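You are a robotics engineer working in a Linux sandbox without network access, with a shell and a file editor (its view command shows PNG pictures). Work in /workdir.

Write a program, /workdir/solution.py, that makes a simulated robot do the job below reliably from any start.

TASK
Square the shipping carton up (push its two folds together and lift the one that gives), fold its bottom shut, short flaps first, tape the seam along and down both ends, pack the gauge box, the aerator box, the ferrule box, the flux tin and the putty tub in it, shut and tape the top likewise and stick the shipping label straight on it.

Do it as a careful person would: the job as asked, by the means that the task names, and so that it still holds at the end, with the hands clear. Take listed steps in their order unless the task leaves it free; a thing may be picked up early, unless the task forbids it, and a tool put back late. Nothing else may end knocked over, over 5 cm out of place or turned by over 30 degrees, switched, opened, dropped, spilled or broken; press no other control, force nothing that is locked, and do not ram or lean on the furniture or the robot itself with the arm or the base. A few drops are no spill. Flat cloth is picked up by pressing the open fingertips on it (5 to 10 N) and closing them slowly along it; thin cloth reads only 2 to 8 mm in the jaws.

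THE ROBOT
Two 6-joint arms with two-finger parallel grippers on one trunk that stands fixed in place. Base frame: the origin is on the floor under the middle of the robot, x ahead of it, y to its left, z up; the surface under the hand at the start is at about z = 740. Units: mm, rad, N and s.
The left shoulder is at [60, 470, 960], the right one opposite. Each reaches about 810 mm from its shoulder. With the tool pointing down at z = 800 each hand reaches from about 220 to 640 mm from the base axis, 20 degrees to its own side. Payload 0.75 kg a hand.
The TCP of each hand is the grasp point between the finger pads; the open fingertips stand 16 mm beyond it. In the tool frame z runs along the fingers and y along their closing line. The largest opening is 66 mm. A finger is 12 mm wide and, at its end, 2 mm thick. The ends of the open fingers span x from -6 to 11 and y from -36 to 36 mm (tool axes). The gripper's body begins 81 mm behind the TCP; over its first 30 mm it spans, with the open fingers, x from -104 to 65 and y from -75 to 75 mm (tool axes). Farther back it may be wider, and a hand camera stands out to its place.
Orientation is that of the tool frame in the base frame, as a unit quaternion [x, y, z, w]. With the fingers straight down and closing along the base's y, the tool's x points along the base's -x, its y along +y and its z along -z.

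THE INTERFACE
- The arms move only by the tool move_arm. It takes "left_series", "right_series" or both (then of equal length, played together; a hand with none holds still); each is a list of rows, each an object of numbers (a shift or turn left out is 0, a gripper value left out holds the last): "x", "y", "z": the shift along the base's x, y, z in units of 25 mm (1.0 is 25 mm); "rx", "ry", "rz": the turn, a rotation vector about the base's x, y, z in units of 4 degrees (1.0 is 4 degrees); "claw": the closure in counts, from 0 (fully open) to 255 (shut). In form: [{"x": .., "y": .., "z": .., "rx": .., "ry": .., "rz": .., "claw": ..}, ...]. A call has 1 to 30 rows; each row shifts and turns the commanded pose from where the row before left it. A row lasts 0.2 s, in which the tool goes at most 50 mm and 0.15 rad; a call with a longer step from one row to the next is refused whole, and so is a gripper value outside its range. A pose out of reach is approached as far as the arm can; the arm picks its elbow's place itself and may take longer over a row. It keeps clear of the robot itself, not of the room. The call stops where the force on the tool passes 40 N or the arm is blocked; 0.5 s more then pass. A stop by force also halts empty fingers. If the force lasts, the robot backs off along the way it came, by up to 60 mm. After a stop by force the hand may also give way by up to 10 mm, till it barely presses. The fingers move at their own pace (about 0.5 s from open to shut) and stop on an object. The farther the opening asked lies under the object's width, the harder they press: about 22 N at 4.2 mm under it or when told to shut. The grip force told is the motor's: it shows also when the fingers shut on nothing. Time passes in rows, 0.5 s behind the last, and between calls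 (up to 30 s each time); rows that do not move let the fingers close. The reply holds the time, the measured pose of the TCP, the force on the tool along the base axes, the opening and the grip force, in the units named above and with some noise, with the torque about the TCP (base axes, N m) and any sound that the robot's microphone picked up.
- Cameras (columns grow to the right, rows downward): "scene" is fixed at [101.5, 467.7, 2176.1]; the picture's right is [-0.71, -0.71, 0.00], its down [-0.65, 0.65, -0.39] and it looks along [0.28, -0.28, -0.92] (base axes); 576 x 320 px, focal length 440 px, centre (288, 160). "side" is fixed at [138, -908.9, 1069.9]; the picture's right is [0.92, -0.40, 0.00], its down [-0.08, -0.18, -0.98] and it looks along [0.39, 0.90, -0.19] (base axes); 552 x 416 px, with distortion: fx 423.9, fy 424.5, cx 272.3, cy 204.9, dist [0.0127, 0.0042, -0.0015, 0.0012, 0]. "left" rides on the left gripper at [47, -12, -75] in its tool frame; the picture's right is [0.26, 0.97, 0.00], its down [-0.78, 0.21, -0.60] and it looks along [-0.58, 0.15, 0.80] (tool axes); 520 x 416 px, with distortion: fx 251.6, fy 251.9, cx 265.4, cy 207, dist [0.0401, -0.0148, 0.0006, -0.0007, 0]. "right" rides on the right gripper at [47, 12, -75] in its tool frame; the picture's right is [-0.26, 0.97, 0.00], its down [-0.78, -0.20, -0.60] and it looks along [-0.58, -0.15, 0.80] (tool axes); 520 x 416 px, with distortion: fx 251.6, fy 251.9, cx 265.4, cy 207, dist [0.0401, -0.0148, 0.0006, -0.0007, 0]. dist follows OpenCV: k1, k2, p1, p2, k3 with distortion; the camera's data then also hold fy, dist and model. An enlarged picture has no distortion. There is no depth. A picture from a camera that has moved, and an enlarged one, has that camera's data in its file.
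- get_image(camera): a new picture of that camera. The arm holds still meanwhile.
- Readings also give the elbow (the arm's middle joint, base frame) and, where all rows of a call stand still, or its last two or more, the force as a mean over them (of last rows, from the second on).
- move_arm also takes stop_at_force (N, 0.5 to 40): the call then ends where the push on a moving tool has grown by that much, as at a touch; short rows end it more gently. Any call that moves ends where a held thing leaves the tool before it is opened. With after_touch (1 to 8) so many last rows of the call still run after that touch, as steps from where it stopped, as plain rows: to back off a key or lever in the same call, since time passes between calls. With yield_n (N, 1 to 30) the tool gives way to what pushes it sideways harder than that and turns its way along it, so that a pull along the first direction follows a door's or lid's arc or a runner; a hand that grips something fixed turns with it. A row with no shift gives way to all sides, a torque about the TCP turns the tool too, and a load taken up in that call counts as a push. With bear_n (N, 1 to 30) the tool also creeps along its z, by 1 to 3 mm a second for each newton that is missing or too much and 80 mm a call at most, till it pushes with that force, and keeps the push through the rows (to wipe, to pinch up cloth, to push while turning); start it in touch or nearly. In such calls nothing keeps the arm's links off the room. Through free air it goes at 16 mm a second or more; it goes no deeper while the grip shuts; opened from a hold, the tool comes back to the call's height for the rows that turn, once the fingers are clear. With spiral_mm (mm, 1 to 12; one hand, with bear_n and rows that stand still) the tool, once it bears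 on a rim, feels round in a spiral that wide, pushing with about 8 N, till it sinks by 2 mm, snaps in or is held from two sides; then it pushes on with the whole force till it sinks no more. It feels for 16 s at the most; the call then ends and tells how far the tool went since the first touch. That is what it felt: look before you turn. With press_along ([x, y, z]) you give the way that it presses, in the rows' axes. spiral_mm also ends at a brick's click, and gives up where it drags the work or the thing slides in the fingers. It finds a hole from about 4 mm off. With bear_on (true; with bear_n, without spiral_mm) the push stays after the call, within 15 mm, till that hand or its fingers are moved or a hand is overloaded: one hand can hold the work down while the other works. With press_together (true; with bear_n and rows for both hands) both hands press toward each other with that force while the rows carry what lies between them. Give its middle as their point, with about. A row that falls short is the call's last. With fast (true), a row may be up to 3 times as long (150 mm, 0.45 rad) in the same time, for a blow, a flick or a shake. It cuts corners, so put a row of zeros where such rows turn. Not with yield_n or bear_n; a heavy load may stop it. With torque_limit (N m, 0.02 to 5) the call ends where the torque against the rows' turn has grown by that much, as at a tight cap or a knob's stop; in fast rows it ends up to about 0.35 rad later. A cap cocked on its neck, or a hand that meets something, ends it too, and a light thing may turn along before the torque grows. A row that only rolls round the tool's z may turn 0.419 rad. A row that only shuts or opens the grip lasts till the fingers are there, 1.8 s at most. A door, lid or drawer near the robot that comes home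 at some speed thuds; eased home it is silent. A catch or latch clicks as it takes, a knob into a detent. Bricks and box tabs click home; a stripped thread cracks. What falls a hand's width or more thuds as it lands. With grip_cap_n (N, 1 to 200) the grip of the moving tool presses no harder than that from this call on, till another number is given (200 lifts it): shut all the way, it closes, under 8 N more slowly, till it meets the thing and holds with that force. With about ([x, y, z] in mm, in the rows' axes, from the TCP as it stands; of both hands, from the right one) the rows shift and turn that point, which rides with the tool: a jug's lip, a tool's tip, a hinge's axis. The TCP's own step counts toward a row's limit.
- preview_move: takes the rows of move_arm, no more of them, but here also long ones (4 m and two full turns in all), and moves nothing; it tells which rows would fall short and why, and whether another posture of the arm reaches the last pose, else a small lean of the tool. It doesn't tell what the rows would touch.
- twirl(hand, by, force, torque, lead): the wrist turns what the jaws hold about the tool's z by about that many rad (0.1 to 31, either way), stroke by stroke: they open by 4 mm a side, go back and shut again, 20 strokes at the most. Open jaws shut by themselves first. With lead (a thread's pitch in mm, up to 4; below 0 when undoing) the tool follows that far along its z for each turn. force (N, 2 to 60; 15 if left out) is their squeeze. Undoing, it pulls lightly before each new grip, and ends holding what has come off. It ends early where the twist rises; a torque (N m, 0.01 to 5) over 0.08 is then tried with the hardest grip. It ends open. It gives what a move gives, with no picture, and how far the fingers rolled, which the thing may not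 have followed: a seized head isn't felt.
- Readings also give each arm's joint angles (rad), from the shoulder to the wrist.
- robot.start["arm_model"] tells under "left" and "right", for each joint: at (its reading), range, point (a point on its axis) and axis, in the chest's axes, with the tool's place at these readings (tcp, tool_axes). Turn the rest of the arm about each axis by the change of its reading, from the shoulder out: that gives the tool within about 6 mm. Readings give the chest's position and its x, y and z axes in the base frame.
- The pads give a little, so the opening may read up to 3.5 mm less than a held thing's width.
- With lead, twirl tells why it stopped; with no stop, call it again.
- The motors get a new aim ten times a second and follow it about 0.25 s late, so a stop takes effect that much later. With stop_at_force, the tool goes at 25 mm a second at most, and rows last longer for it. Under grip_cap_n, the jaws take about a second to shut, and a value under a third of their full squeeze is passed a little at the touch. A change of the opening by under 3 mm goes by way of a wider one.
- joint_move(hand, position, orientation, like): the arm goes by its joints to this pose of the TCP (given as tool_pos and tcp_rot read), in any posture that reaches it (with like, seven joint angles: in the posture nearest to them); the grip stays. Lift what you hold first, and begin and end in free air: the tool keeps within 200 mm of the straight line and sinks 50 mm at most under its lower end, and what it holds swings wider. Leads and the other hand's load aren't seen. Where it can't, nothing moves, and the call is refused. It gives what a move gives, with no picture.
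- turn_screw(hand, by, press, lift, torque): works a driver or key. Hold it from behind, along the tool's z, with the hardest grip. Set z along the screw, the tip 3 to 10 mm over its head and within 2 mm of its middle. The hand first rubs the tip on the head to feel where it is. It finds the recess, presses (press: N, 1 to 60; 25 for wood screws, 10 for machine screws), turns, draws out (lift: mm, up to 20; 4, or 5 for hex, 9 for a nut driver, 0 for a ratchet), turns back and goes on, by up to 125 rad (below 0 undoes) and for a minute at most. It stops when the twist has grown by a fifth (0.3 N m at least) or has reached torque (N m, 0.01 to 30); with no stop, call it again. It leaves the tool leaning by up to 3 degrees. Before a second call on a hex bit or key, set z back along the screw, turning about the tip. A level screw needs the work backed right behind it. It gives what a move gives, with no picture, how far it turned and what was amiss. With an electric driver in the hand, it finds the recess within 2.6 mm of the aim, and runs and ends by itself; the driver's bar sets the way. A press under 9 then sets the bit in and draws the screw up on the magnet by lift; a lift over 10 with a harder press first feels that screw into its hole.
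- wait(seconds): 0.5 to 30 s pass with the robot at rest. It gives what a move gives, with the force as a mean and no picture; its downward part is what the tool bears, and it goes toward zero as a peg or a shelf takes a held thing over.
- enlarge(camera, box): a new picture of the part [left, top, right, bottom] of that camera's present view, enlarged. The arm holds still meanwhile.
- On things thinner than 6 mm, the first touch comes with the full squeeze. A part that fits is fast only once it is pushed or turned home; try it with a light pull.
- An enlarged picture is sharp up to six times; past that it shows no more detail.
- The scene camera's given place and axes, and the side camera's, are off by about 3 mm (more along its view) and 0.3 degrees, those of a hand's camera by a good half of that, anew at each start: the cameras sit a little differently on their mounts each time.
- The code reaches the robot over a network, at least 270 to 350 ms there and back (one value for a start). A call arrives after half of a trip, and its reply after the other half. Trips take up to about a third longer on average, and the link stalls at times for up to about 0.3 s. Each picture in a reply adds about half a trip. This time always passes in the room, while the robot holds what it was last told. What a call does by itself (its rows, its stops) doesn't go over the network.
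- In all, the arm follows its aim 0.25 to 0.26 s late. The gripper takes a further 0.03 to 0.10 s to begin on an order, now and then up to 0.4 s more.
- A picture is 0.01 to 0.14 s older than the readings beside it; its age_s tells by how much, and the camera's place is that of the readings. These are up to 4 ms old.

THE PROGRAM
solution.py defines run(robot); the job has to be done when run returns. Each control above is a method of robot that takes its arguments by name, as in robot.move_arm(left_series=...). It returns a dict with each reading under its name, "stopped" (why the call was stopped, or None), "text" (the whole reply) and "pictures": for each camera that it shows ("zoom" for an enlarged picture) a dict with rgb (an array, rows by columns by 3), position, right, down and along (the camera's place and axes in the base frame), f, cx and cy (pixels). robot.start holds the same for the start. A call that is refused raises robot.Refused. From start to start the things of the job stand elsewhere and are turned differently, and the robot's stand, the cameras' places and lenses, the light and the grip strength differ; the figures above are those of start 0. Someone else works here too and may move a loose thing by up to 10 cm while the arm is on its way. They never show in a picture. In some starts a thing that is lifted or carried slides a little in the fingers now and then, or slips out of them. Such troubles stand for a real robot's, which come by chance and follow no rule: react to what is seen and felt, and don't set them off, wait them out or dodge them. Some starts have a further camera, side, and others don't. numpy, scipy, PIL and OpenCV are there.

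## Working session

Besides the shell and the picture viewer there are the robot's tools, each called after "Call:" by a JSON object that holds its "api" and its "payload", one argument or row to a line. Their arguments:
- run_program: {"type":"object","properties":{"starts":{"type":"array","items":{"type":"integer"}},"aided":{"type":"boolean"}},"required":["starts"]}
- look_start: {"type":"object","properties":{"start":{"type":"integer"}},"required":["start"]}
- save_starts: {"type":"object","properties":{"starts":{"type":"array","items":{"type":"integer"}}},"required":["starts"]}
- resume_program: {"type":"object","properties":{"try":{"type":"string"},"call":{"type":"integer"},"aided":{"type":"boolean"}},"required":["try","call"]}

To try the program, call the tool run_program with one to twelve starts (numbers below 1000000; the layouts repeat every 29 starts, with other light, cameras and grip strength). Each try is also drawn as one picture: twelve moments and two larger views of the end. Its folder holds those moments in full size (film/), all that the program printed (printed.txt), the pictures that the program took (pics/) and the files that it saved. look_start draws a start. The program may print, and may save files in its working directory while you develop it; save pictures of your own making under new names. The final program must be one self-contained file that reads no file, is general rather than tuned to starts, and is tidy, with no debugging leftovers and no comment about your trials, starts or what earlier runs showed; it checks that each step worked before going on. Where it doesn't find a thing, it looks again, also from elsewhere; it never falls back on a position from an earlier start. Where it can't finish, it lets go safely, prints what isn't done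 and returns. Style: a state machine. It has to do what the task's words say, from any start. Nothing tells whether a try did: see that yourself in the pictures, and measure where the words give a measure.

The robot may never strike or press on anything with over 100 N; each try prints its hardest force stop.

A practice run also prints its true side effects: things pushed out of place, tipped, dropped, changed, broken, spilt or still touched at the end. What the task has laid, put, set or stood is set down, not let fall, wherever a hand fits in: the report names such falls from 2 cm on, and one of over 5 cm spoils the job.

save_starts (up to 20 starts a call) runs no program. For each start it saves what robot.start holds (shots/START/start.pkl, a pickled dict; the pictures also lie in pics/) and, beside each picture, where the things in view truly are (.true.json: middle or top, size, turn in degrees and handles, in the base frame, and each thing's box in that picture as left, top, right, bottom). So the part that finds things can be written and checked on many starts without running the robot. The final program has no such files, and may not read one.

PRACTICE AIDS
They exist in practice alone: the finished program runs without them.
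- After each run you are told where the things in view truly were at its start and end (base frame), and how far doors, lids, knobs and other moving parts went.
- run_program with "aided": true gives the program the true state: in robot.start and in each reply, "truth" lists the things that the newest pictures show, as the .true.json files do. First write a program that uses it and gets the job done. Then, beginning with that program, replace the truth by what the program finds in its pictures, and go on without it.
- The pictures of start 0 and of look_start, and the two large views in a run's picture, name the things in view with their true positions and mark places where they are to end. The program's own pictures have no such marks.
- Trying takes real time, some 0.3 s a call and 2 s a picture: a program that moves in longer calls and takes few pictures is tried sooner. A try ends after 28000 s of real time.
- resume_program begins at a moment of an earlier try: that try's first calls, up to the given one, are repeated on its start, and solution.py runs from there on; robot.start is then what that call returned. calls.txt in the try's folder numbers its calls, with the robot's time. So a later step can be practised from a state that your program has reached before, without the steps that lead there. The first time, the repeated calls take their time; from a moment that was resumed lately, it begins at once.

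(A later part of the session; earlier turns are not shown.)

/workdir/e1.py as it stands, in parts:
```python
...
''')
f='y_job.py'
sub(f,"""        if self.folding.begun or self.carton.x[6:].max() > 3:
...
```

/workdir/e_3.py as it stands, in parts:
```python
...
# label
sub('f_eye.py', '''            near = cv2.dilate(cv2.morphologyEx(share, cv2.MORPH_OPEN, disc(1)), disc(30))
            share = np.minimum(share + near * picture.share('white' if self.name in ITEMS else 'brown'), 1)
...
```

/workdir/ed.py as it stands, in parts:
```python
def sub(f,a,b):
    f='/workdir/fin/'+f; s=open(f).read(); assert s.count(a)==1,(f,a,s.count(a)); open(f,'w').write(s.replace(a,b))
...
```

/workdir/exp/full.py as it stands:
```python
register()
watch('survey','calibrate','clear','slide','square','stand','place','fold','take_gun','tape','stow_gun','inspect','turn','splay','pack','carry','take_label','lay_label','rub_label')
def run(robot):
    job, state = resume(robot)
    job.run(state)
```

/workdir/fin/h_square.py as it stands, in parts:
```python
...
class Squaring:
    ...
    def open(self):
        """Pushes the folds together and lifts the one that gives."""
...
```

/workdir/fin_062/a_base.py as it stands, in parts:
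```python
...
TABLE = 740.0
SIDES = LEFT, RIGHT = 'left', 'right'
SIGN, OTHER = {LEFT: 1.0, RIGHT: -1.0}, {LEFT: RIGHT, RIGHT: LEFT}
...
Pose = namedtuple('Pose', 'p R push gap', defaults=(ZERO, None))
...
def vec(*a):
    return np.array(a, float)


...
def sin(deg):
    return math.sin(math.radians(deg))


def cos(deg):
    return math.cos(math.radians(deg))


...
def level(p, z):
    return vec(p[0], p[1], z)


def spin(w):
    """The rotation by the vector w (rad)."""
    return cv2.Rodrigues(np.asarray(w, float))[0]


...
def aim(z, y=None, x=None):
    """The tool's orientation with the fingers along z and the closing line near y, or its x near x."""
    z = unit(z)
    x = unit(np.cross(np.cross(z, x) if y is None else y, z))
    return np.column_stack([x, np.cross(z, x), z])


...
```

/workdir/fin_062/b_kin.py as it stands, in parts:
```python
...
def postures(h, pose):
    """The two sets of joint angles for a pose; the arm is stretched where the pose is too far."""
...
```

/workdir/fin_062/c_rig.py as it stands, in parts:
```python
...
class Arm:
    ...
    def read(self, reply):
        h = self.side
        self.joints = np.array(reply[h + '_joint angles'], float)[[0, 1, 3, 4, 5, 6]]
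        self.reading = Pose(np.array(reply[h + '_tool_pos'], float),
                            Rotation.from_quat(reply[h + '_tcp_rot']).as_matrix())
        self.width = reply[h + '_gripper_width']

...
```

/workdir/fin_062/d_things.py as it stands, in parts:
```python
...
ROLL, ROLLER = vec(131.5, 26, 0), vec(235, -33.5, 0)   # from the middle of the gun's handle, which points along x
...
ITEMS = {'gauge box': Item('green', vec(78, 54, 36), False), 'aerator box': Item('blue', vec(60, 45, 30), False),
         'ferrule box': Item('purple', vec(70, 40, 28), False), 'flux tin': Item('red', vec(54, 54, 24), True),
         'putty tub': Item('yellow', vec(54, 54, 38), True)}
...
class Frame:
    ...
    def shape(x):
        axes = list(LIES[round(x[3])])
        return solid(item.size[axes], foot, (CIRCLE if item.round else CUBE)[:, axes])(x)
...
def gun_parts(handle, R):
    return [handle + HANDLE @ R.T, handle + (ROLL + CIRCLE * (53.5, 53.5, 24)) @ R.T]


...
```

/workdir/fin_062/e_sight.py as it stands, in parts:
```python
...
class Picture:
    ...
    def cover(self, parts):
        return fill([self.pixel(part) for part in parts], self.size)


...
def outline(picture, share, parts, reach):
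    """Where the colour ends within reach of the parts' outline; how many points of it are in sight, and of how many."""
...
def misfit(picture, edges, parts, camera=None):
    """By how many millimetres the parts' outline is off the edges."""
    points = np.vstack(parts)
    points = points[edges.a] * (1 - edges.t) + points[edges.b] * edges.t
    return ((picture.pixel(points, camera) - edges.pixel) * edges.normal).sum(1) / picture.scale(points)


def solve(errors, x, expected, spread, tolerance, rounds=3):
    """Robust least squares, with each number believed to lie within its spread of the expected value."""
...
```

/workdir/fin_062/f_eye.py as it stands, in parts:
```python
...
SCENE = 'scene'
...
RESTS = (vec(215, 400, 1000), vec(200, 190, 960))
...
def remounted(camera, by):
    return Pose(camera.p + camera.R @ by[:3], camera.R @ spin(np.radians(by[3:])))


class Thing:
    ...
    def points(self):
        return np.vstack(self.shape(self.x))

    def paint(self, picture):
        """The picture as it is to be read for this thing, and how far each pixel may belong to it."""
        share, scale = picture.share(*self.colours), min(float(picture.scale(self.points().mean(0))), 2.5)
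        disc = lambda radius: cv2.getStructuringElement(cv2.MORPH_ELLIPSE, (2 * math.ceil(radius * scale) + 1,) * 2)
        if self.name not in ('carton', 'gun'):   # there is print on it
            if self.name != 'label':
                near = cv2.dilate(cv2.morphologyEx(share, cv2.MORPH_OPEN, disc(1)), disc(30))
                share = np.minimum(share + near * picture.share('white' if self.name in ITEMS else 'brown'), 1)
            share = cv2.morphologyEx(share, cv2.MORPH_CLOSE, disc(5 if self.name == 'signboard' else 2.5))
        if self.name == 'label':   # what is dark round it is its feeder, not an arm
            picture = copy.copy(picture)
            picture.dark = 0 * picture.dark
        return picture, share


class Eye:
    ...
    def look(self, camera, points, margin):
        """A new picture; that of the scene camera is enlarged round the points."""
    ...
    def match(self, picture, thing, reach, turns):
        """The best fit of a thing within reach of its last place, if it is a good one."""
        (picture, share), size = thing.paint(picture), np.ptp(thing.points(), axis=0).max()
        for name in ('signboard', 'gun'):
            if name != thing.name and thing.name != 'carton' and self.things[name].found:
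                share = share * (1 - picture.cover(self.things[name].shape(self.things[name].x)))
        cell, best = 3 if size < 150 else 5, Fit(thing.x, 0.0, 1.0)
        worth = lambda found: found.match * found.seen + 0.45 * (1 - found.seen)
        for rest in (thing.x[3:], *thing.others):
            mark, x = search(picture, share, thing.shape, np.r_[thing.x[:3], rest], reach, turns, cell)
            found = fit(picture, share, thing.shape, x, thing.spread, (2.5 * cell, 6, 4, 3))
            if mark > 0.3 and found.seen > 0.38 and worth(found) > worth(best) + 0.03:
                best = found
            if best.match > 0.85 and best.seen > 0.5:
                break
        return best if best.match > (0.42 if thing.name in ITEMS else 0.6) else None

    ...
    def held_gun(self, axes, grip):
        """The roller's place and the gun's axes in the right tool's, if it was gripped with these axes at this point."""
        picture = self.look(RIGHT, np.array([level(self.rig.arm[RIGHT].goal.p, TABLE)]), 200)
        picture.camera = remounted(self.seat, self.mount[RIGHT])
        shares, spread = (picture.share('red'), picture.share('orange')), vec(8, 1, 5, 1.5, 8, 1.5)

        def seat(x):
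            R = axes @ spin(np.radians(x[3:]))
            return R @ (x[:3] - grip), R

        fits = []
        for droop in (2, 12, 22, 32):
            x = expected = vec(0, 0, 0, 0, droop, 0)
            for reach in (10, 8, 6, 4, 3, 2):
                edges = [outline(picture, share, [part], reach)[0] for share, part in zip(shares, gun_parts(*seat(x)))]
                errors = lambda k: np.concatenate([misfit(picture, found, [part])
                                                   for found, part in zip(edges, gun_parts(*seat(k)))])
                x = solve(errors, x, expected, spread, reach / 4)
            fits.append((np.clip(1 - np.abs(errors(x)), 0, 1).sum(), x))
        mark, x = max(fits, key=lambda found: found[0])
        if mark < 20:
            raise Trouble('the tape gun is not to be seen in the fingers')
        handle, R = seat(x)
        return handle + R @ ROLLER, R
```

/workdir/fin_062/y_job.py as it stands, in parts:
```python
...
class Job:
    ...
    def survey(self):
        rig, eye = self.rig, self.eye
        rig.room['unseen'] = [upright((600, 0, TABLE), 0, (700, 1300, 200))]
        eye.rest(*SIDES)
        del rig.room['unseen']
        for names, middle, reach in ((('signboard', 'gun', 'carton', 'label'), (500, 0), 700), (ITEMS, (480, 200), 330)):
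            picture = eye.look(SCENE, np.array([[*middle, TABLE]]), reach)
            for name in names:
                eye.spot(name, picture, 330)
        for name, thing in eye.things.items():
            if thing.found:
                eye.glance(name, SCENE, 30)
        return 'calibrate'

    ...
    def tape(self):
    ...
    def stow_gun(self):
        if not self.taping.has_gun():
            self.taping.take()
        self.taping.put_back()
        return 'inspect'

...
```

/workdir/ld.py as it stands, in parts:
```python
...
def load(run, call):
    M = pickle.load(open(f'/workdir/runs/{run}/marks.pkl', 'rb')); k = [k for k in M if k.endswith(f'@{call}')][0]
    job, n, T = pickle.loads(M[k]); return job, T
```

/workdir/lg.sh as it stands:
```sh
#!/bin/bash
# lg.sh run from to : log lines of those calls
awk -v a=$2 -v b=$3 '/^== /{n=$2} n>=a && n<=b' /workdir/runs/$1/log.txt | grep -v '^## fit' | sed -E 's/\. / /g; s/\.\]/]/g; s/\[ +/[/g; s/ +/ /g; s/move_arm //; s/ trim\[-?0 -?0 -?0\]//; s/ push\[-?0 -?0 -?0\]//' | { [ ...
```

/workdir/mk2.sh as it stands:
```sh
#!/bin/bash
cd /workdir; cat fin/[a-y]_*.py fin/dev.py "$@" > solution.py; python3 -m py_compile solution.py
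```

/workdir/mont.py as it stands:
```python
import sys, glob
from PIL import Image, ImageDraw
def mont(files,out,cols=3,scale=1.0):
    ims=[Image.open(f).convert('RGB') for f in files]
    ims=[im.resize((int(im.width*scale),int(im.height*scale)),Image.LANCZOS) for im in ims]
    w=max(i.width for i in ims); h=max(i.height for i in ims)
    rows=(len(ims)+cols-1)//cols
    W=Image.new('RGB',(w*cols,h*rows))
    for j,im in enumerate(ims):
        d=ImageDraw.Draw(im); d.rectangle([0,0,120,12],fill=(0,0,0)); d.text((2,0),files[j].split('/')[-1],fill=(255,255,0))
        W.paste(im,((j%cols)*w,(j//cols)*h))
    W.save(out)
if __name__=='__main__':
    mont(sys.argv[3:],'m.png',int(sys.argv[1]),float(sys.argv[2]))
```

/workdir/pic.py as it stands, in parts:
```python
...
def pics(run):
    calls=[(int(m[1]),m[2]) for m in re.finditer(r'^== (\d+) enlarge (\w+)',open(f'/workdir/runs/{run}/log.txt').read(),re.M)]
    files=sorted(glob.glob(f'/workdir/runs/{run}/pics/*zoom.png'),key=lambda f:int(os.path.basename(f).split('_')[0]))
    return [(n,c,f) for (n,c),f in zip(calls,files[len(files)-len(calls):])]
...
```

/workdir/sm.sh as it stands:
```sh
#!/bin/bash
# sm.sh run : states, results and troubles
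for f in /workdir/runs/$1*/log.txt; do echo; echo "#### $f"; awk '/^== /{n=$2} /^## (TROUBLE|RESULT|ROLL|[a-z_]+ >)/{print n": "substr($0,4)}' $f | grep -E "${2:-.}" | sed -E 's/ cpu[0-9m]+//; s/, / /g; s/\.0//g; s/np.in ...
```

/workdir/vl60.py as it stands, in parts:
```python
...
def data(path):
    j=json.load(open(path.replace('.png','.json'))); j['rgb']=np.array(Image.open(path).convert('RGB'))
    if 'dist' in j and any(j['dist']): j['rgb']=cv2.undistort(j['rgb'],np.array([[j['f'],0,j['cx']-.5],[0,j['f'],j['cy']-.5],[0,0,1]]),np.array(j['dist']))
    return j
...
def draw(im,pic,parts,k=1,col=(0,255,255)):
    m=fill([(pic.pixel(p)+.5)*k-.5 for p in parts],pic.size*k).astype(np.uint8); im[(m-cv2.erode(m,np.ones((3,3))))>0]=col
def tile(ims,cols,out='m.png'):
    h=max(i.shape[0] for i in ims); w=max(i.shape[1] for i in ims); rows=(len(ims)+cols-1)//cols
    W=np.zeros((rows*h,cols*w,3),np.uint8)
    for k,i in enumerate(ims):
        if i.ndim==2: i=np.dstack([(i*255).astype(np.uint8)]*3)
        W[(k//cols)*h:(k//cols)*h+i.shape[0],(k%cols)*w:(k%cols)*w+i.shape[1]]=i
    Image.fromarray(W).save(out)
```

```bash
cd /workdir; cat vl.py ld.py pic.py; ls shots | tr '\n' ' '; ls runs | tr '\n' ' ' | tail -c 900; ./lg.sh 062_start55 1 14 | cut -c1-420
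```

```text
import os; os.environ['OMP_NUM_THREADS']='1'; os.environ['OPENBLAS_NUM_THREADS']='1'
import glob as _g
exec(''.join(open(f).read() for f in sorted(_g.glob('/workdir/fin/[a-y]_*.py'))))
import json,glob,pickle,time,sys
from PIL import Image
np.set_printoptions(suppress=True, precision=1, linewidth=220)
def data(path):
    j=json.load(open(path.replace('.png','.json'))); j['rgb']=np.array(Image.open(path).convert('RGB'))
    if 'dist' in j and any(j['dist']): j['rgb']=cv2.undistort(j['rgb'],np.array([[j['f'],0,j['cx']-.5],[0,j['f'],j['cy']-.5],[0,0,1]]),np.array(j['dist']))
    return j
def truth(s):
    T={}
    for f in glob.glob(f'shots/{s}/pics/000_*.true.json'): T.update({t['name']:t for t in json.load(open(f))['things']})
    return T
def draw(im,pic,parts,k=1,col=(0,255,255)):
    m=fill([(pic.pixel(p)+.5)*k-.5 for p in parts],pic.size*k).astype(np.uint8); im[(m-cv2.erode(m,np.ones((3,3))))>0]=col
def tile(ims,cols,out='m.png'):
    h=max(i.shape[0] for i in ims); w=max(i.shape[1] for i in ims); rows=(len(ims)+cols-1)//cols
    W=np.zeros((rows*h,cols*w,3),np.uint8)
    for k,i in enumerate(ims):
        if i.ndim==2: i=np.dstack([(i*255).astype(np.uint8)]*3)
        W[(k//cols)*h:(k//cols)*h+i.shape[0],(k%cols)*w:(k%cols)*w+i.shape[1]]=i
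    Image.fromarray(W).save(out)
"""load(run, call) -> the job as it was at that mark, with the present code"""
exec(open('/workdir/vl.py').read())
import types
_m = sys.modules['_sol'] = types.ModuleType('_sol')
FACT = {'standing_carton': standing_carton, 'solid': solid, 'lying_item': lying_item}
class Made:
    def __call__(s, x): return FACT[s.name](*s.a)(x)
for n, c in list(globals().items()):
    if isinstance(c, (type, types.FunctionType)): setattr(_m, n, c)
def load(run, call):
    M = pickle.load(open(f'/workdir/runs/{run}/marks.pkl', 'rb')); k = [k for k in M if k.endswith(f'@{call}')][0]
    job, n, T = pickle.loads(M[k]); return job, T
"""pic.py cols scale run:from-to[:camera] ... : the enlarged pictures of those calls of my log"""
import sys,re,glob,os
def pics(run):
    calls=[(int(m[1]),m[2]) for m in re.finditer(r'^== (\d+) enlarge (\w+)',open(f'/workdir/runs/{run}/log.txt').read(),re.M)]
    files=sorted(glob.glob(f'/workdir/runs/{run}/pics/*zoom.png'),key=lambda f:int(os.path.basename(f).split('_')[0]))
    return [(n,c,f) for (n,c),f in zip(calls,files[len(files)-len(calls):])]
if __name__=='__main__':
    out=[]
    for a in sys.argv[3:]:
        run,span,*cam=a.split(':'); lo,hi=(list(map(int,span.split('-')))*2)[:2]
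        for n,c,f in pics(run):
            if lo<=n<=hi and (not cam or c[0] in cam[0]):
                g=f'/tmp/{run[-7:].replace("start","s")}_{n}{c[0]}.png'; os.system(f'cp {f} {g}'); out.append(g)
    print(*[os.path.basename(f) for f in out]); os.system(f'cd /workdir; python3 mont.py {sys.argv[1]} {sys.argv[2]} '+' '.join(out))
0 1 10 11 12 13 14 15 16 17 18 19 2 20 21 22 23 24 25 26 27 28 3 4 5 6 7 8 9  017_start15 018_start15 019_start15 020_start15 021_start15 022_start15 023_start15 024_start15 025_start15 026_start15 027_start15 028_start15 029_start15 030_start15 031_start15 032_start15 033_start15 034_start15 035_start15 036_start15 037_start15 038_start15 039_start15 040_start15 041_start15 042_start15 043_start15 044_start15 045_start1 045_start17 046_start0 046_start15 047_start0 047_start15 047_start6 048_start6 049_start6 050_start6 051_start6 052_start6 053_start6 054_start6 055_start6 056_start6 057_start6 058_start6 059_start6 060_start0 060_start1 060_start2 060_start3 060_start4 060_start5 061_start10 061_start11 061_start12 061_start13 061_start14 061_start30 061_start31 061_start32 061_start33 061_start7 061_start8 061_start9 062_start44 062_start45 062_start46 062_start47 062_start48 062_start49 062_start50 062_start51 062_start52 062_start53 062_start54 062_start55 
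1 wait t1.2 |## MARK survey@1
2 14 l t5.0 | l p[215 400 985] miss[-0 -0 -1] r0 F[5 -2 2] w65.7
3 20 r t10.0 | r p[216 -401 984] miss[-1 1 -0] r0 F[4 4 2] w65.9
4 enlarge scene |## spot signboard False [700 0 0] true None None  |## spot gun True [358.6 -515.3 9.5] true None None  |## spot carton True [449.6 28.2 -84.2 2 ] true [443.0, 22.0, 742.0] -84.0 lw=2  |## spot label True [665.2 -339.3 -5.5] true [661.0, -348.0, 815.0] -95.0 
5 enlarge scene |## spot gauge box True [323.3 191.7 18.7 0 ] true [318.0, 186.0, 758.0] 18.0  |## spot aerator box True [295.7 352.2 80.8 0 ] true [291.0, 348.0, 755.0] 81.0  |## spot ferrule box True [484.8 407.5 40.8 0 ] true [480.0, 403.0, 754.0] 40.0  |## spot flux tin True [384.7 352.6 0 0 ] true [379.0, 347.0, 752.0] -10.0  |## spot putty tub True [470.8 228.3 -0 0 ] true [464.0, 222.0, 759.0] 106.0 
6 enlarge scene |## spot carton True [449.5 28.2 -84.1 2 ] true [443.0, 22.0, 742.0] -84.0 lw=2 
7 enlarge scene |## spot gun True [360.3 -515.5 10.4] true None None 
8 enlarge scene |## spot label True [665.4 -339.3 -5.4] true [661.0, -348.0, 815.0] -95.0 
9 enlarge scene |## spot gauge box True [323.4 191.4 19.2 0 ] true [318.0, 186.0, 758.0] 18.0 
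10 enlarge scene |## spot aerator box True [296.3 351.9 80.6 0 ] true [291.0, 348.0, 755.0] 81.0 
11 enlarge scene |## spot ferrule box True [484.5 407.6 41.2 0 ] true [480.0, 403.0, 754.0] 40.0 
12 enlarge scene |## spot flux tin True [384.5 352.2 -0 0 ] true [379.0, 347.0, 752.0] -10.0 
13 enlarge scene |## spot putty tub True [469.8 227.7 0 0 ] true [464.0, 222.0, 759.0] 106.0  |## survey > calibrate cpu2m107 04:31 [450, 28, -84, 2] lw=2 [[443.0, 22.0, 742.0], -84.0, 0]
14 wait t19.4 |## MARK calibrate@14
```

```bash
cd /workdir; cat > /tmp/t.py <<'EOF'
exec(open('/workdir/ld.py').read())
import pic as P
ims=[]
for run in sorted(os.listdir('runs')):
    if run[:3] not in ('060','061','062'): continue
    job,T=load(run,1); eye=job.eye
    n,c,f=[p for p in P.pics(run) if p[1]=='scene'][0]
    class R:
        def call(s,*a,**k): return {'pictures':{'zoom':data(f)}}
    job.rig.call=R().call
    for h in SIDES: job.rig.arm[h].q=postures(h,Pose(RESTS[0]*vec(1,SIGN[h],1),aim(-Z,x=Y)))[0]
    pc=eye.look(SCENE,np.array([[500,0,TABLE]]),700)
    out=[]
    for name in ('carton','signboard'):
        th=eye.things[name]; r=eye.match(pc,th,330,th.turns)
        if r: th.x,th.found=r.x,True
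        out.append(f'{name} {r.x.round()} {r.match:.2f} {r.seen:.2f}' if r else name+' NONE')
    print(run,*out)
    if run[-2:] in ('55','49','47','t2'):
        im=pc.rgb.copy(); draw(im,pc,eye.things['signboard'].shape(eye.things['signboard'].x)); ims.append(im)
tile(ims,2)
EOF
python3 /tmp/t.py > /tmp/old.txt
cat > /tmp/e2.py <<'EOF'
from ed import *
f='f_eye.py'
sub(f,"""    def paint(self, picture):
        \"\"\"The picture as it is to be read for this thing, and how far each pixel may belong to it.\"\"\"
""","""    def paint(self, picture, card=0.0):
        \"\"\"The picture as it is to be read for this thing, and how far each pixel may belong to it; card: the carton's pixels.\"\"\"
""")
sub(f,"near = cv2.dilate(cv2.morphologyEx(share, cv2.MORPH_OPEN, disc(1)), disc(30))","near = cv2.dilate(cv2.morphologyEx(share, cv2.MORPH_OPEN, disc(1)), disc(30)) * (1 - card)")
sub(f,"""        (picture, share), size = thing.paint(picture), np.ptp(thing.points(), axis=0).max()
        for name in ('signboard', 'gun'):
            if name != thing.name and thing.name != 'carton' and self.things[name].found:
                share = share * (1 - picture.cover(self.things[name].shape(self.things[name].x)))
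""","""        cover = lambda other: picture.cover(other.shape(other.x)) if other.found else 0.0
        picture, share = thing.paint(picture, cover(self.things['carton']) if thing.name == 'signboard' else 0.0)
        for name in ('signboard', 'gun'):
            if thing.name not in (name, 'carton'):
                share = share * (1 - cover(self.things[name]))
        size = np.ptp(thing.points(), axis=0).max()
""")
sub(f,"(0.42 if thing.name in ITEMS else 0.6)","(0.42 if thing.name in (*ITEMS, 'signboard') else 0.6)")
sub('y_job.py',"('signboard', 'gun', 'carton', 'label')","('carton', 'signboard', 'gun', 'label')")
EOF
python3 /tmp/e2.py; python3 /tmp/t.py > /tmp/new.txt; paste <(cat /tmp/old.txt) <(sed 's/.*signboard//' /tmp/new.txt)
```

```text
060_start0 carton [385. 127. -84.   2.] 0.80 0.93 signboard [777.  75.  -1.] 0.97 1.00	 [777.  75.  -1.] 0.97 1.00
060_start1 carton [ 439. -151.  -63.    2.] 0.84 0.95 signboard [767. -87.   2.] 0.78 0.92	 [767. -87.   2.] 0.78 0.92
060_start2 carton [ 427. -109.  -66.    2.] 0.85 1.00 signboard [ 713. -127.    4.] 0.93 1.00	 [ 713. -127.    4.] 0.93 1.00
060_start3 carton [ 456.   54. -105.    2.] 0.90 0.88 signboard [730.  68.   1.] 0.89 0.60	 [730.  68.   1.] 0.89 0.60
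060_start4 carton [442. -23. -98.   2.] 0.81 1.00 signboard [722.  11. -10.] 0.99 0.96	 [722.  11. -10.] 0.99 0.96
060_start5 carton [382.  -8. -81.   2.] 0.86 0.96 signboard [718. -21.  -1.] 0.92 0.69	 [718. -21.  -1.] 0.92 0.69
061_start10 carton [426. -15. -90.   2.] 0.78 0.95 signboard [715. -59.   0.] 0.97 1.00	 [715. -59.   0.] 0.97 1.00
061_start11 carton [ 452.  -45. -118.    2.] 0.86 0.93 signboard [691. -40.  -2.] 0.96 1.00	 [691. -40.  -2.] 0.96 1.00
061_start12 carton [380. -62. -64.   2.] 0.83 1.00 signboard [701. -19.  -7.] 0.99 1.00	 [701. -19.  -7.] 0.99 1.00
061_start13 carton [409.  26. -78.   2.] 0.86 0.97 signboard [652.  50.  -9.] 0.93 0.62	 [652.  50.  -9.] 0.93 0.62
061_start14 carton [ 437.  -31. -108.    2.] 0.91 0.84 signboard [715. -46.  -0.] 0.88 0.99	 [715. -46.  -0.] 0.88 0.99
061_start30 carton [ 438. -147.  -62.    2.] 0.92 0.96 signboard [764. -83.   2.] 0.97 0.85	 [764. -83.   2.] 0.97 0.85
061_start31 carton [ 435. -111.  -65.    2.] 0.80 1.00 signboard [ 723. -129.    4.] 0.95 0.90	 [ 723. -129.    4.] 0.95 0.90
061_start32 carton [ 449.   56. -105.    2.] 0.93 0.94 signboard [724.  68.   1.] 1.00 0.62	 [724.  68.   1.] 1.00 0.62
061_start33 carton [438. -26. -98.   2.] 0.82 1.00 signboard [717.   7. -10.] 0.99 1.00	 [717.   7. -10.] 0.99 1.00
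061_start7 carton [475.  33. -90.   2.] 0.95 1.00 signboard [766. -12.  -0.] 0.97 0.91	 [766. -12.  -0.] 0.97 0.91
061_start8 carton [ 472.  -58. -101.    2.] 0.88 1.00 signboard [720.   1.   3.] 0.96 0.76	 [720.   1.   3.] 0.96 0.76
061_start9 carton [ 412. -100.  -95.    2.] 0.67 0.85 signboard [707. -81.  -6.] 0.81 0.82	 [707. -81.  -6.] 0.81 0.82
062_start44 carton [478.  -7. -88.   2.] 0.95 1.00 signboard [690.  39.  -7.] 1.00 1.00	 [690.  39.  -7.] 1.00 1.00
062_start45 carton [423.  79. -91.   2.] 0.80 1.00 signboard [713.  33.  -0.] 0.96 0.75	 [713.  33.  -0.] 0.96 0.75
062_start46 carton [488.  89. -94.   2.] 0.92 0.99 signboard [662.  96. -12.] 0.95 0.96	 [662.  96. -12.] 0.96 0.97
062_start47 carton [464.  13. -96.   2.] 0.96 1.00 signboard [762. -55.  -0.] 0.97 0.88	 [762. -55.  -0.] 0.97 0.88
062_start48 carton [ 413. -107.  -73.    2.] 0.91 0.92 signboard [763. -62.  -5.] 0.91 1.00	 [763. -62.  -5.] 0.91 1.00
062_start49 carton [456. -72. -82.   2.] 0.92 1.00 signboard [664.  18.   4.] 0.94 0.66	 [664.  18.   4.] 0.94 0.66
062_start50 carton [434. -43. -99.   2.] 0.81 0.96 signboard [671. -35.  -4.] 1.00 0.96	 [671. -35.  -4.] 1.00 0.96
062_start51 carton [421.  98. -87.   2.] 0.94 1.00 signboard [722.  50.   2.] 0.96 0.67	 [722.  50.   2.] 0.96 0.67
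062_start52 carton [357.  87. -89.   2.] 0.86 0.94 signboard [709.  48.  -6.] 0.98 0.64	 [709.  48.  -6.] 0.98 0.64
062_start53 carton [ 481. -112.  -90.    2.] 0.89 1.00 signboard [ 774. -156.   -0.] 0.87 0.80	 [ 774. -156.   -0.] 0.87 0.80
062_start54 carton [446.  -9. -92.   2.] 0.94 1.00 signboard [637. -49.   0.] 0.96 1.00	 [637. -49.   0.] 0.96 1.00
062_start55 carton [450.  28. -84.   2.] 0.97 1.00 signboard NONE	 [620. -17.  12.] 0.99 0.66
```

View /workdir/m.png

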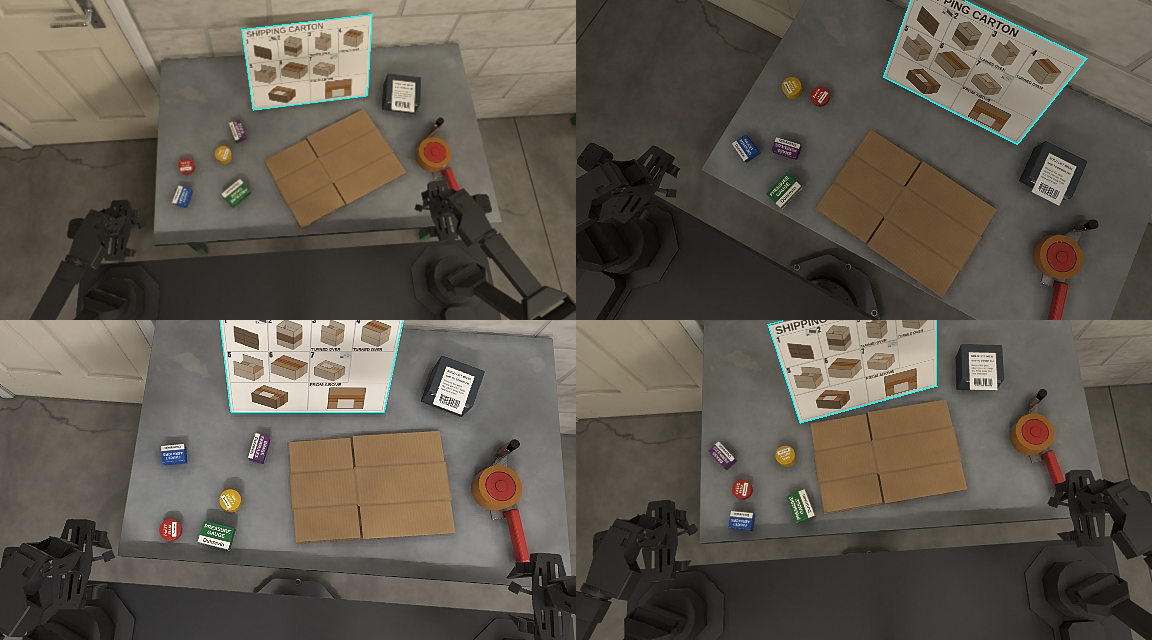

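```bash
cd /workdir; cat > /tmp/t.py <<'EOF'
exec(open('/workdir/ld.py').read())
import pic as P
ims=[]
def held(eye,picture,axes,grip,spread,starts):
    shares=(picture.share('red'), picture.share('orange'))
    def seat(x):
        R = axes @ spin(np.radians(x[3:])); return R @ (x[:3] - grip), R
    fits=[]
    for s in starts:
        x = expected = vec(*s)
        for reach in (10, 8, 6, 4, 3, 2):
            edges = [outline(picture, share, [part], reach)[0] for share, part in zip(shares, gun_parts(*seat(x)))]
            errors = lambda k: np.concatenate([misfit(picture, found, [part]) for found, part in zip(edges, gun_parts(*seat(k)))])
            x = solve(errors, x, expected, spread, reach / 4)
        e=errors(x); n=len(edges[0].a)
        fits.append((np.clip(1 - np.abs(e), 0, 1).sum(), x, np.clip(1 - np.abs(e[:n]), 0, 1).sum()))
    m,x,mh=max(fits,key=lambda f:f[0]); h,R=seat(x)
    return m,x,h+R@ROLLER,gun_parts(h,R),mh
axes = aim(X * cos(48) - Z * sin(48), x=X).T
for run in sorted(os.listdir('runs')):
    if run[:3] not in ('062','061'): continue
    L=open(f'runs/{run}/log.txt').read(); pics={n:f for n,c,f in P.pics(run)}
    for m in re.finditer(r'MARK stow_gun@(\d+)\n== (\d+) enlarge right',L):
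        job,T=load(run,m[1]); eye=job.eye; f=pics[int(m[2])]
        class R:
            def call(s,*a,**k): return {'pictures':{'zoom':data(f)}}
        job.rig.call=R().call
        pc=eye.look(RIGHT, np.array([level(job.rig.arm[RIGHT].goal.p, TABLE)]), 200); pc.camera=remounted(eye.seat,eye.mount[RIGHT])
        a=held(eye,pc,axes,vec(40,0,-2),vec(8,1,5,1.5,8,1.5),[(0,0,0,0,d,0) for d in (2,12,22,32)])
        b=held(eye,pc,axes,vec(40,0,-2),vec(8,1.5,5,3,8,3),[(0,0,0,0,d,t) for d in (2,12,22,32) for t in (0,-5,5)])
        print(run,m[2],'w',job.rig.arm[RIGHT].width,f'{a[0]:.0f}/{a[4]:.0f}',a[1].round(),a[2].round(),f'| {b[0]:.0f}/{b[4]:.0f}',b[1].round(),b[2].round())
        if a[0]<22 and len(ims)<8:
            im=pc.rgb.copy(); draw(im,pc,a[3]); draw(im,pc,b[3],col=(255,0,255)); ims.append(im); ims.append(np.dstack([pc.share('red'),pc.share('orange'),pc.dark]).__mul__(255).astype(np.uint8))
tile([cv2.resize(i,None,fx=.6,fy=.6) for i in ims],4)
EOF
python3 /tmp/t.py
```

```text
061_start10 356 w 22.6 24/9 [ 5.  1.  1. -1. 10. -4.] [124.  46. 153.] | 38/21 [ 5.  1. -0. -1.  9. -4.] [125.  48. 151.]
061_start10 636 w 22.6 23/12 [ 3.  0.  2. -0. 13. -3.] [116.  43. 158.] | 42/26 [ 4.  2. -1. -1.  9. -5.] [123.  47. 152.]
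061_start12 363 w 23.0 24/6 [ 2. -1. -0. -1. 14. -4.] [110.  47. 161.] | 37/17 [ 2.  1. -4. -0. 11. -5.] [113.  51. 156.]
061_start12 440 w 22.0 30/17 [12.  1.  3. -1.  9. -3.] [133.  44. 156.] | 40/26 [11.  2.  2. -0.  7. -5.] [135.  48. 152.]
061_start12 726 w 22.8 24/13 [ 5.  1.  3. -1. 10. -4.] [125.  48. 152.] | 40/26 [ 5.  2.  1. -1.  7. -6.] [130.  52. 146.]
061_start30 396 w 21.9 32/20 [ 1.  1. -3.  0.  1. -3.] [141.  43. 132.] | 37/29 [ 0.  1. -4.  1. -2. -5.] [145.  48. 126.]
061_start30 711 w 22.5 33/17 [ 2.  1. -1.  0.  5. -2.] [133.  40. 143.] | 41/25 [ 2.  1. -2.  2.  5. -3.] [133.  43. 142.]
061_start33 336 w 23.1 18/15 [ 7. -0.  6. -0. 21. -1.] [100.  36. 175.] | 29/21 [ 5.  2.  3. -0.  3. -8.] [140.  60. 133.]
061_start33 413 w 22.9 26/15 [ 6.  0.  3. -1. 13. -3.] [119.  44. 160.] | 34/26 [ 5.  2. -0.  1.  3. -8.] [136.  58. 137.]
061_start33 692 w 22.7 19/14 [ 4.  0.  4. -0. 23. -0.] [ 90.  34. 177.] | 29/21 [ 2.  2.  1.  1.  9. -6.] [123.  50. 149.]
061_start33 766 w 22.7 18/14 [ 6. -0.  8. -1. 13. -2.] [122.  41. 158.] | 28/21 [10.  2.  4.  0. 10. -5.] [129.  50. 154.]
061_start33 839 w 23.0 25/21 [ 4.  0.  4. -1. 18. -2.] [105.  39. 168.] | 28/18 [ 5.  2.  0.  1. 11. -5.] [121.  49. 156.]
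061_start8 339 w 22.3 30/16 [ 2.  0.  1. -1. 11. -3.] [121.  43. 152.] | 35/20 [ 2.  1. -1. -0.  7. -5.] [128.  50. 145.]
061_start9 428 w 22.1 41/21 [ 2.  0. -1. -0.  2. -3.] [141.  44. 134.] | 47/28 [ 1. -0. -0.  1.  1. -4.] [142.  45. 132.]
062_start44 307 w 21.9 35/19 [-2.  0. -5.  0.  2. -3.] [135.  44. 136.] | 42/28 [-2.  1. -5.  1.  2. -4.] [135.  46. 134.]
062_start44 599 w 22.4 37/17 [ 2.  0. -1. -1. 10. -4.] [120.  46. 154.] | 41/21 [ 2.  1. -1. -0. 10. -4.] [120.  47. 153.]
062_start45 389 w 22.3 26/9 [ 3.  1.  0. -1.  9. -3.] [125.  42. 151.] | 37/19 [ 5.  2. -1.  0. 10. -4.] [121.  45. 155.]
062_start45 667 w 23.3 18/9 [ 9. -0.  2. -1. 12. -4.] [122.  49. 159.] | 34/22 [ 9.  2. -3.  1. 11. -7.] [119.  54. 160.]
062_start45 670 w 23.3 21/13 [ 8.  0.  2. -1. 13. -4.] [118.  48. 161.] | 36/26 [ 7.  2. -2.  1.  8. -7.] [125.  55. 152.]
062_start46 358 w 22.5 35/25 [ 8.  1. -3.  0.  3. -5.] [141.  49. 142.] | 50/38 [ 7.  1. -3.  0.  1. -5.] [144.  51. 136.]
062_start48 363 w 23.2 23/14 [ 4. -0. -0. -1.  8. -5.] [126.  51. 149.] | 45/22 [ 5.  1. -1. -0. 10. -6.] [120.  55. 155.]
062_start48 632 w 22.7 29/13 [ 1.  0. -0. -1.  9. -5.] [122.  50. 149.] | 40/24 [ 1.  1. -1. -1.  8. -6.] [125.  53. 146.]
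062_start50 325 w 23.1 18/8 [ 2. -0.  1. -1.  7. -4.] [129.  49. 145.] | 42/19 [ 3.  2.  1. -0. 10. -6.] [122.  53. 151.]
062_start50 329 w 23.1 15/9 [ 3. -0.  1. -1.  7. -4.] [130.  48. 145.] | 39/17 [ 4.  2.  1. -1. 10. -6.] [121.  53. 152.]
062_start50 332 w 23.1 18/9 [ 2. -0.  1. -1.  7. -4.] [130.  49. 145.] | 40/17 [ 3.  2.  1. -0. 10. -6.] [121.  53. 151.]
062_start50 335 w 23.1 20/10 [ 2.  0.  2. -1.  8. -5.] [128.  49. 145.] | 40/17 [ 4.  2.  1. -0. 10. -6.] [122.  52. 151.]
062_start50 338 w 23.1 22/11 [ 2. -0.  2. -1.  8. -5.] [128.  49. 145.] | 41/19 [ 4.  2.  0. -1. 10. -6.] [122.  52. 151.]
062_start50 627 w 23.3 24/12 [ 8.  0.  2. -1. 13. -4.] [119.  50. 160.] | 44/22 [ 6.  2. -0.  0. 10. -7.] [121.  54. 154.]
062_start50 701 w 22.8 18/8 [ 3. -0.  2. -1.  9. -4.] [126.  49. 148.] | 39/19 [ 5.  2. -0. -1. 11. -6.] [120.  52. 155.]
062_start50 704 w 22.8 20/11 [ 2. -0.  3. -1. 10. -4.] [123.  48. 150.] | 41/21 [ 5.  2. -0. -1. 11. -6.] [120.  52. 155.]
062_start51 391 w 22.5 22/11 [ 3. -0.  3. -1. 15. -4.] [111.  46. 161.] | 37/19 [ 2.  2. -3. -1. 10. -6.] [119.  51. 152.]
062_start51 666 w 22.9 20/16 [ 1. -0.  2. -0. 20. -1.] [ 96.  39. 170.] | 38/24 [ 3.  2. -2.  1. 11. -6.] [115.  51. 156.]
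062_start51 669 w 22.9 22/19 [ 2. -0.  2. -0. 22. -1.] [ 91.  37. 174.] | 40/25 [ 3.  2. -2.  1. 11. -6.] [116.  52. 155.]
062_start52 432 w 22.8 35/21 [11.  0.  2. -1. 14. -3.] [119.  43. 166.] | 46/30 [ 6.  2. -1.  1.  8. -5.] [128.  50. 151.]
062_start52 757 w 22.7 26/13 [ 3.  0.  2. -1. 12. -4.] [118.  47. 155.] | 41/27 [ 3.  2. -2. -0.  8. -6.] [125.  51. 148.]
062_start54 336 w 22.2 45/28 [ 3.  0. -2. -0.  9. -4.] [122.  46. 153.] | 46/29 [ 3.  0. -3.  0.  9. -4.] [122.  47. 153.]
```

View /workdir/m.png

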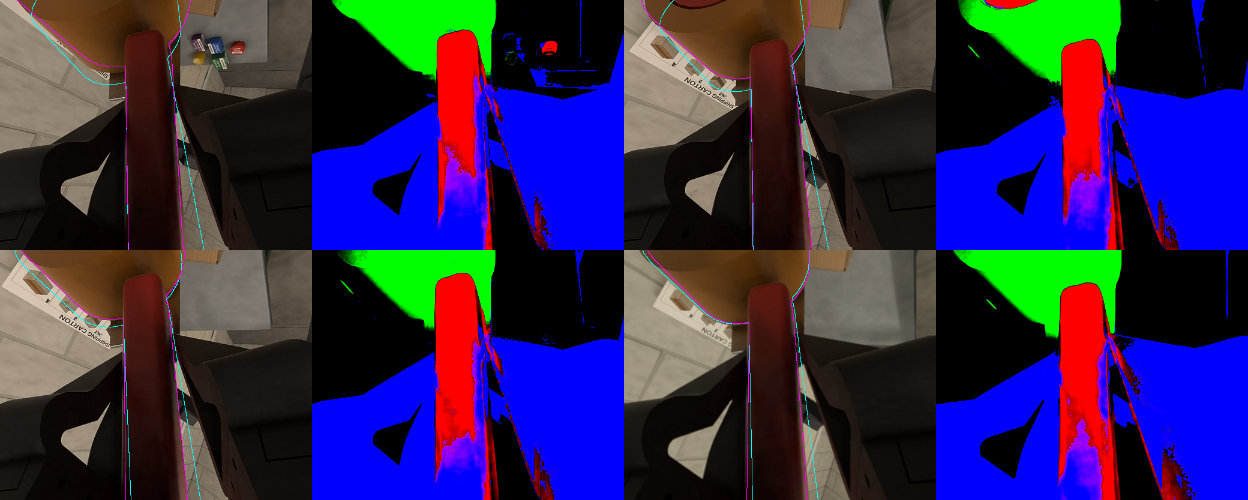

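```bash
cd /workdir; cat > /tmp/t2.py <<'EOF'
src=open('/tmp/t.py').read().split("for run in sorted")[0]; exec(src)
for run in sorted(os.listdir('runs')):
    if run[:3] not in ('062',): continue
    L=open(f'runs/{run}/log.txt').read(); pics={n:f for n,c,f in P.pics(run)}
    for k in re.findall(r'MARK tape@(\d+)',L)[:2]:
      job,T=load(run,k); eye=job.eye
      ms=[m for m in re.finditer(r'== (\d+) enlarge right\n## RESULT held_gun',L) if int(m[1])>int(k)][1:2]
      for m in ms:
        f=pics[int(m[1])]
        class R:
            def call(s,*a,**k): return {'pictures':{'zoom':data(f)}}
        job.rig.call=R().call
        pc=eye.look(RIGHT, np.array([level(job.rig.arm[RIGHT].goal.p, TABLE)]), 200); pc.camera=remounted(eye.seat,eye.mount[RIGHT])
        o=[]
        for sp,ts in ((vec(8,1,5,1.5,8,1.5),(0,)),(vec(8,1.5,5,3,8,3),(0,-5)),(vec(8,1,5,1.5,8,1.5),(0,-5))):
            a=held(eye,pc,axes,vec(40,0,-2),sp,[(0,-t/3,0,0,d,t) for d in (2,12,22,32) for t in ts]); o.append(f'{a[0]:.0f}/{a[4]:.0f} {a[1].round()} {a[2].round()}')
        print(run[-2:],m[1],' | '.join(o).replace('. ',' ').replace('  ',' '))
EOF
sed -i '1i import re' /tmp/t2.py; python3 /tmp/t2.py; ./sm.sh 062 'ROLL' 400 | grep -c SNAP;  ./sm.sh 062_start50 'ROLL|RESULT' 330 | tail -22
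```

```text
44 277 48/33 [-5 -0 -5 1 1 -0.] [136 34 133.] | 48/35 [-5 -0 -5 1 1 -0.] [137 34 132.] | 48/33 [-5 -0 -5 1 1 -0.] [136 34 133.]
44 572 45/30 [ 2 0 -4 0 9 0.] [122 33 154.] | 47/30 [ 2 1 -5 0 9 0.] [122 33 155.] | 45/30 [ 2 0 -4 0 9 0.] [122 33 154.]
45 360 35/27 [-1 1 -1 0 8 -0.] [126 34 147.] | 39/25 [ 3 2 -4 0 12 -0.] [116 32 160.] | 35/27 [-1 1 -1 0 8 -0.] [126 34 147.]
45 638 40/31 [ 4 1 -2 0 8 -1.] [127 34 153.] | 48/37 [ 4 2 -3 1 7 -1.] [128 35 151.] | 45/33 [ 4 2 -3 1 8 -1.] [127 36 152.]
46 328 46/37 [ 4 0 -3 -0 0 -1.] [146 35 135.] | 46/35 [ 5 1 -4 -1 1 -1.] [145 35 137.] | 46/37 [ 4 0 -3 -0 0 -1.] [146 35 135.]
48 335 42/21 [ 4 0 -3 -0 11 0.] [118 33 160.] | 46/23 [ 4 0 -3 -0 11 0.] [118 33 160.] | 42/21 [ 4 0 -3 -0 11 0.] [118 33 160.]
48 602 47/24 [ 2 0 -3 0 12 0.] [115 33 160.] | 47/23 [ 2 0 -4 -0 12 0.] [116 33 159.] | 47/24 [ 2 0 -3 0 12 0.] [115 33 160.]
50 297 39/28 [-1 0 0 0 6 -0.] [130 34 143.] | 42/24 [ 2 1 -2 -0 12 0.] [117 31 159.] | 39/28 [-1 0 0 0 6 -0.] [130 34 143.]
50 598 42/22 [ 3 1 -1 -0 11 1.] [119 31 159.] | 45/27 [ 2 1 -1 -0 10 0.] [123 32 155.] | 42/22 [ 3 1 -1 -0 11 1.] [119 31 159.]
51 362 37/27 [ 0 1 -3 -0 10 -0.] [121 34 153.] | 39/29 [ 1 1 -4 -1 8 -1.] [125 35 150.] | 37/27 [ 0 1 -3 -0 10 -0.] [121 34 153.]
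51 636 37/22 [ 1 1 -3 0 10 0.] [119 32 155.] | 41/25 [ 1 1 -3 1 10 -0.] [118 32 156.] | 37/22 [ 1 1 -3 0 10 0.] [119 32 155.]
52 403 43/31 [ 0 1 0 -0 6 -0.] [132 34 144.] | 42/31 [ 1 1 -0 -0 6 -0.] [132 34 144.] | 43/31 [ 0 1 0 -0 6 -0.] [132 34 144.]
52 727 40/23 [ 3 1 -3 0 11 0.] [117 31 160.] | 46/27 [ 3 2 -4 0 11 0.] [117 31 160.] | 41/26 [ 0 1 -2 1 7 -1.] [127 35 148.]
54 307 55/33 [ 4 -0 -5 -0 12 1.] [114 31 164.] | 56/33 [ 4 -0 -5 -0 12 1.] [114 31 164.] | 55/33 [ 4 -0 -5 -0 12 1.] [114 31 164.]
4
308: ROLL -118 3 -45 ; -116 -1 -31 r; -117 2 -10 r; -111 5 8 ; -109 -1 12 ; -90 -1 14 r; -66 -1 13 rr; -44 -2 13 r; -23 0 12 r
318: ROLL 24 -2 11 rr; 64 -1 6 rr; 104 0 4 rr; 130 -1 2 r; 142 -4 -9 ; 121 1 -9 r; 120 0 -22 r; 119 0 -35 
320: ROLL 157 7 -41 ; 184 -1 -2 
338: RESULT held_gun (([128 49 145.]) ([-4 -8 3.])) 
359: RESULT inspect ((1) [(40) (40)]) 
586: RESULT held_gun (([128 34 145.]) ([ 0 -7 0.])) 
589: RESULT held_gun (([128 34 144.]) ([ 0 -7 0.])) 
598: RESULT held_gun (([119 31 159.]) ([ 0 -11 -0.])) 
609: ROLL -120 2 -45 r; -119 2 -30 r; -119 1 -11 ; -113 3 10 ; -105 -1 11 ; -91 -2 11 ; -67 -2 11 SNAPr; -47 -2 11 ; -24 0 11 r
620: ROLL 24 -2 11 r; 63 -1 7 ; 106 -1 7 SNAPr; 140 -8 -9 ; 137 1 -8 ; 119 3 -9 r; 117 2 -21 ; 116 -1 -35 
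622: ROLL 152 5 -42 ; 181 1 1 
627: RESULT held_gun (([119 50 160.]) ([ -4 -13 2.])) 
648: RESULT inspect ((0.6578947368421053) [(40) (24)]) 
660: RESULT held_gun (([126 34 146.]) ([ 0 -8 0.])) 
663: RESULT held_gun (([126 33 146.]) ([ 0 -8 0.])) 
672: RESULT held_gun (([118 31 158.]) ([ 0 -12 -1.])) 
683: ROLL -119 5 -43 r; -119 -1 -30 r; -119 1 -13 r; -111 6 11 r; -105 -1 11 ; -91 -2 11 r; -68 -2 11 r; -45 -2 11 r; -23 0 11 rr
694: ROLL 21 -1 11 rr; 63 -1 9 rr; 106 -1 8 rr; 140 -9 -9 ; 136 3 -7 ; 117 1 -7 r; 116 1 -20 ; 116 1 -34 r
696: ROLL 152 5 -42 ; 182 0 0 
704: RESULT held_gun (([123 48 150.]) ([ -3 -10 3.])) 
726: RESULT inspect ((1) [(40) (40)]) 
773: RESULT askew -0.3979856093571925 {'name': 'shipping label' 'centre': [392 -140 845] 'size': [76 114 0] 'yaw': -118 'tilt': 0 'foot_top_z': [845 845]}
```

```bash
cd /workdir; cat > /tmp/e3.py <<'EOF'
from ed import *
f='f_eye.py'
sub(f,"vec(8, 1, 5, 1.5, 8, 1.5)","vec(8, 1.5, 5, 3, 8, 3)")
sub(f,"""        for droop in (2, 12, 22, 32):
            x = expected = vec(0, 0, 0, 0, droop, 0)
""","""        for droop, twist in itertools.product((2, 12, 22, 32), (0, -5)):
            x = expected = vec(0, -twist / 3, 0, 0, droop, twist)
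""")
EOF
python3 /tmp/e3.py; for f in runs/061*/; do echo $f $(tail -n 3 $f/printed.txt | cut -c1-70 | tr '\n' ';'); done; (timeout 500 python3 dry2.py 17 18 26 27 | grep -v JUMP | cut -c1-200 > /tmp/d1.txt &  timeout 500 python3 dry2.py 20 24 25 28 | grep -v JUMP | cut -c1-200 > /tmp/d2.txt; wait); cat /tmp/d1.txt /tmp/d2.txt
```

```text
runs/061_start10/
runs/061_start11/ Not done: folding its top;Not done: taping its top;Not done: sticking the label on;
runs/061_start12/ clear: the fingers missed the putty tub;
runs/061_start13/ Not done: folding its top;Not done: taping its top;Not done: sticking the label on;
runs/061_start14/ Not done: folding its top;Not done: taping its top;Not done: sticking the label on;
runs/061_start30/ square: a move was cut short: stopped in row 6 (left hand): the force ;
runs/061_start31/ Not done: folding its top;Not done: taping its top;Not done: sticking the label on;
runs/061_start32/ Not done: folding its top;Not done: taping its top;Not done: sticking the label on;
runs/061_start33/ Not done: taping its top;
runs/061_start7/ Not done: folding its top;Not done: taping its top;Not done: sticking the label on;
runs/061_start8/ Not done: folding its top;Not done: taping its top;Not done: sticking the label on;
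runs/061_start9/ Not done: folding its top;Not done: taping its top;Not done: sticking the label on;
17 t1174 fe[383, 397] site[480, 50, -104] | fold(arms=3) take_gun(r:gun=3) fold2(arms=3)
18 t1186 ga[340, 294] fl[476, 378] site[480, -10, -90] | square(l:ferru=1) fold(arms=3) take_gun(r:gun=3) fold2(arms=3)
26 t1198 ga[291, 432] pu[379, 432] site[443, 22, -84] | fold(arms=3) fold2(arms=3)
27 t1231 ae[340, 527] ga[340, 431] fe[340, 335] site[480, 50, -97] | square(limr=-0.00) fold(arms=3) take_gun(r:gun=3) fold2(arms=3)
20 t1221 ga[395, 388] pu[387, 292] fe[579, 388] site[480, -10, -90] | fold(arms=3) fold2(arms=3)
24 t1255 ga[338, 303] fl[418, 303] pu[498, 303] ae[338, 303] site[475, -115, -90] negrtake_label | fold(arms=3) fold2(arms=3)
25 t1232 ga[314, 439] fe[314, 343] site[480, -10, -90] | fold(arms=3) fold2(arms=3)
28 t1221 fl[282, 514] site[465, 80, -97] negrtake_label | square(limr=-0.07) fold(arms=3) take_gun(r:gun=3) fold2(arms=3)
```

```bash
cd /workdir; ./mk2.sh exp/full.py; cp -r fin fin_063; python3 -c "import ast;ast.parse(open('solution.py').read())"
```

```text
(no output)
```

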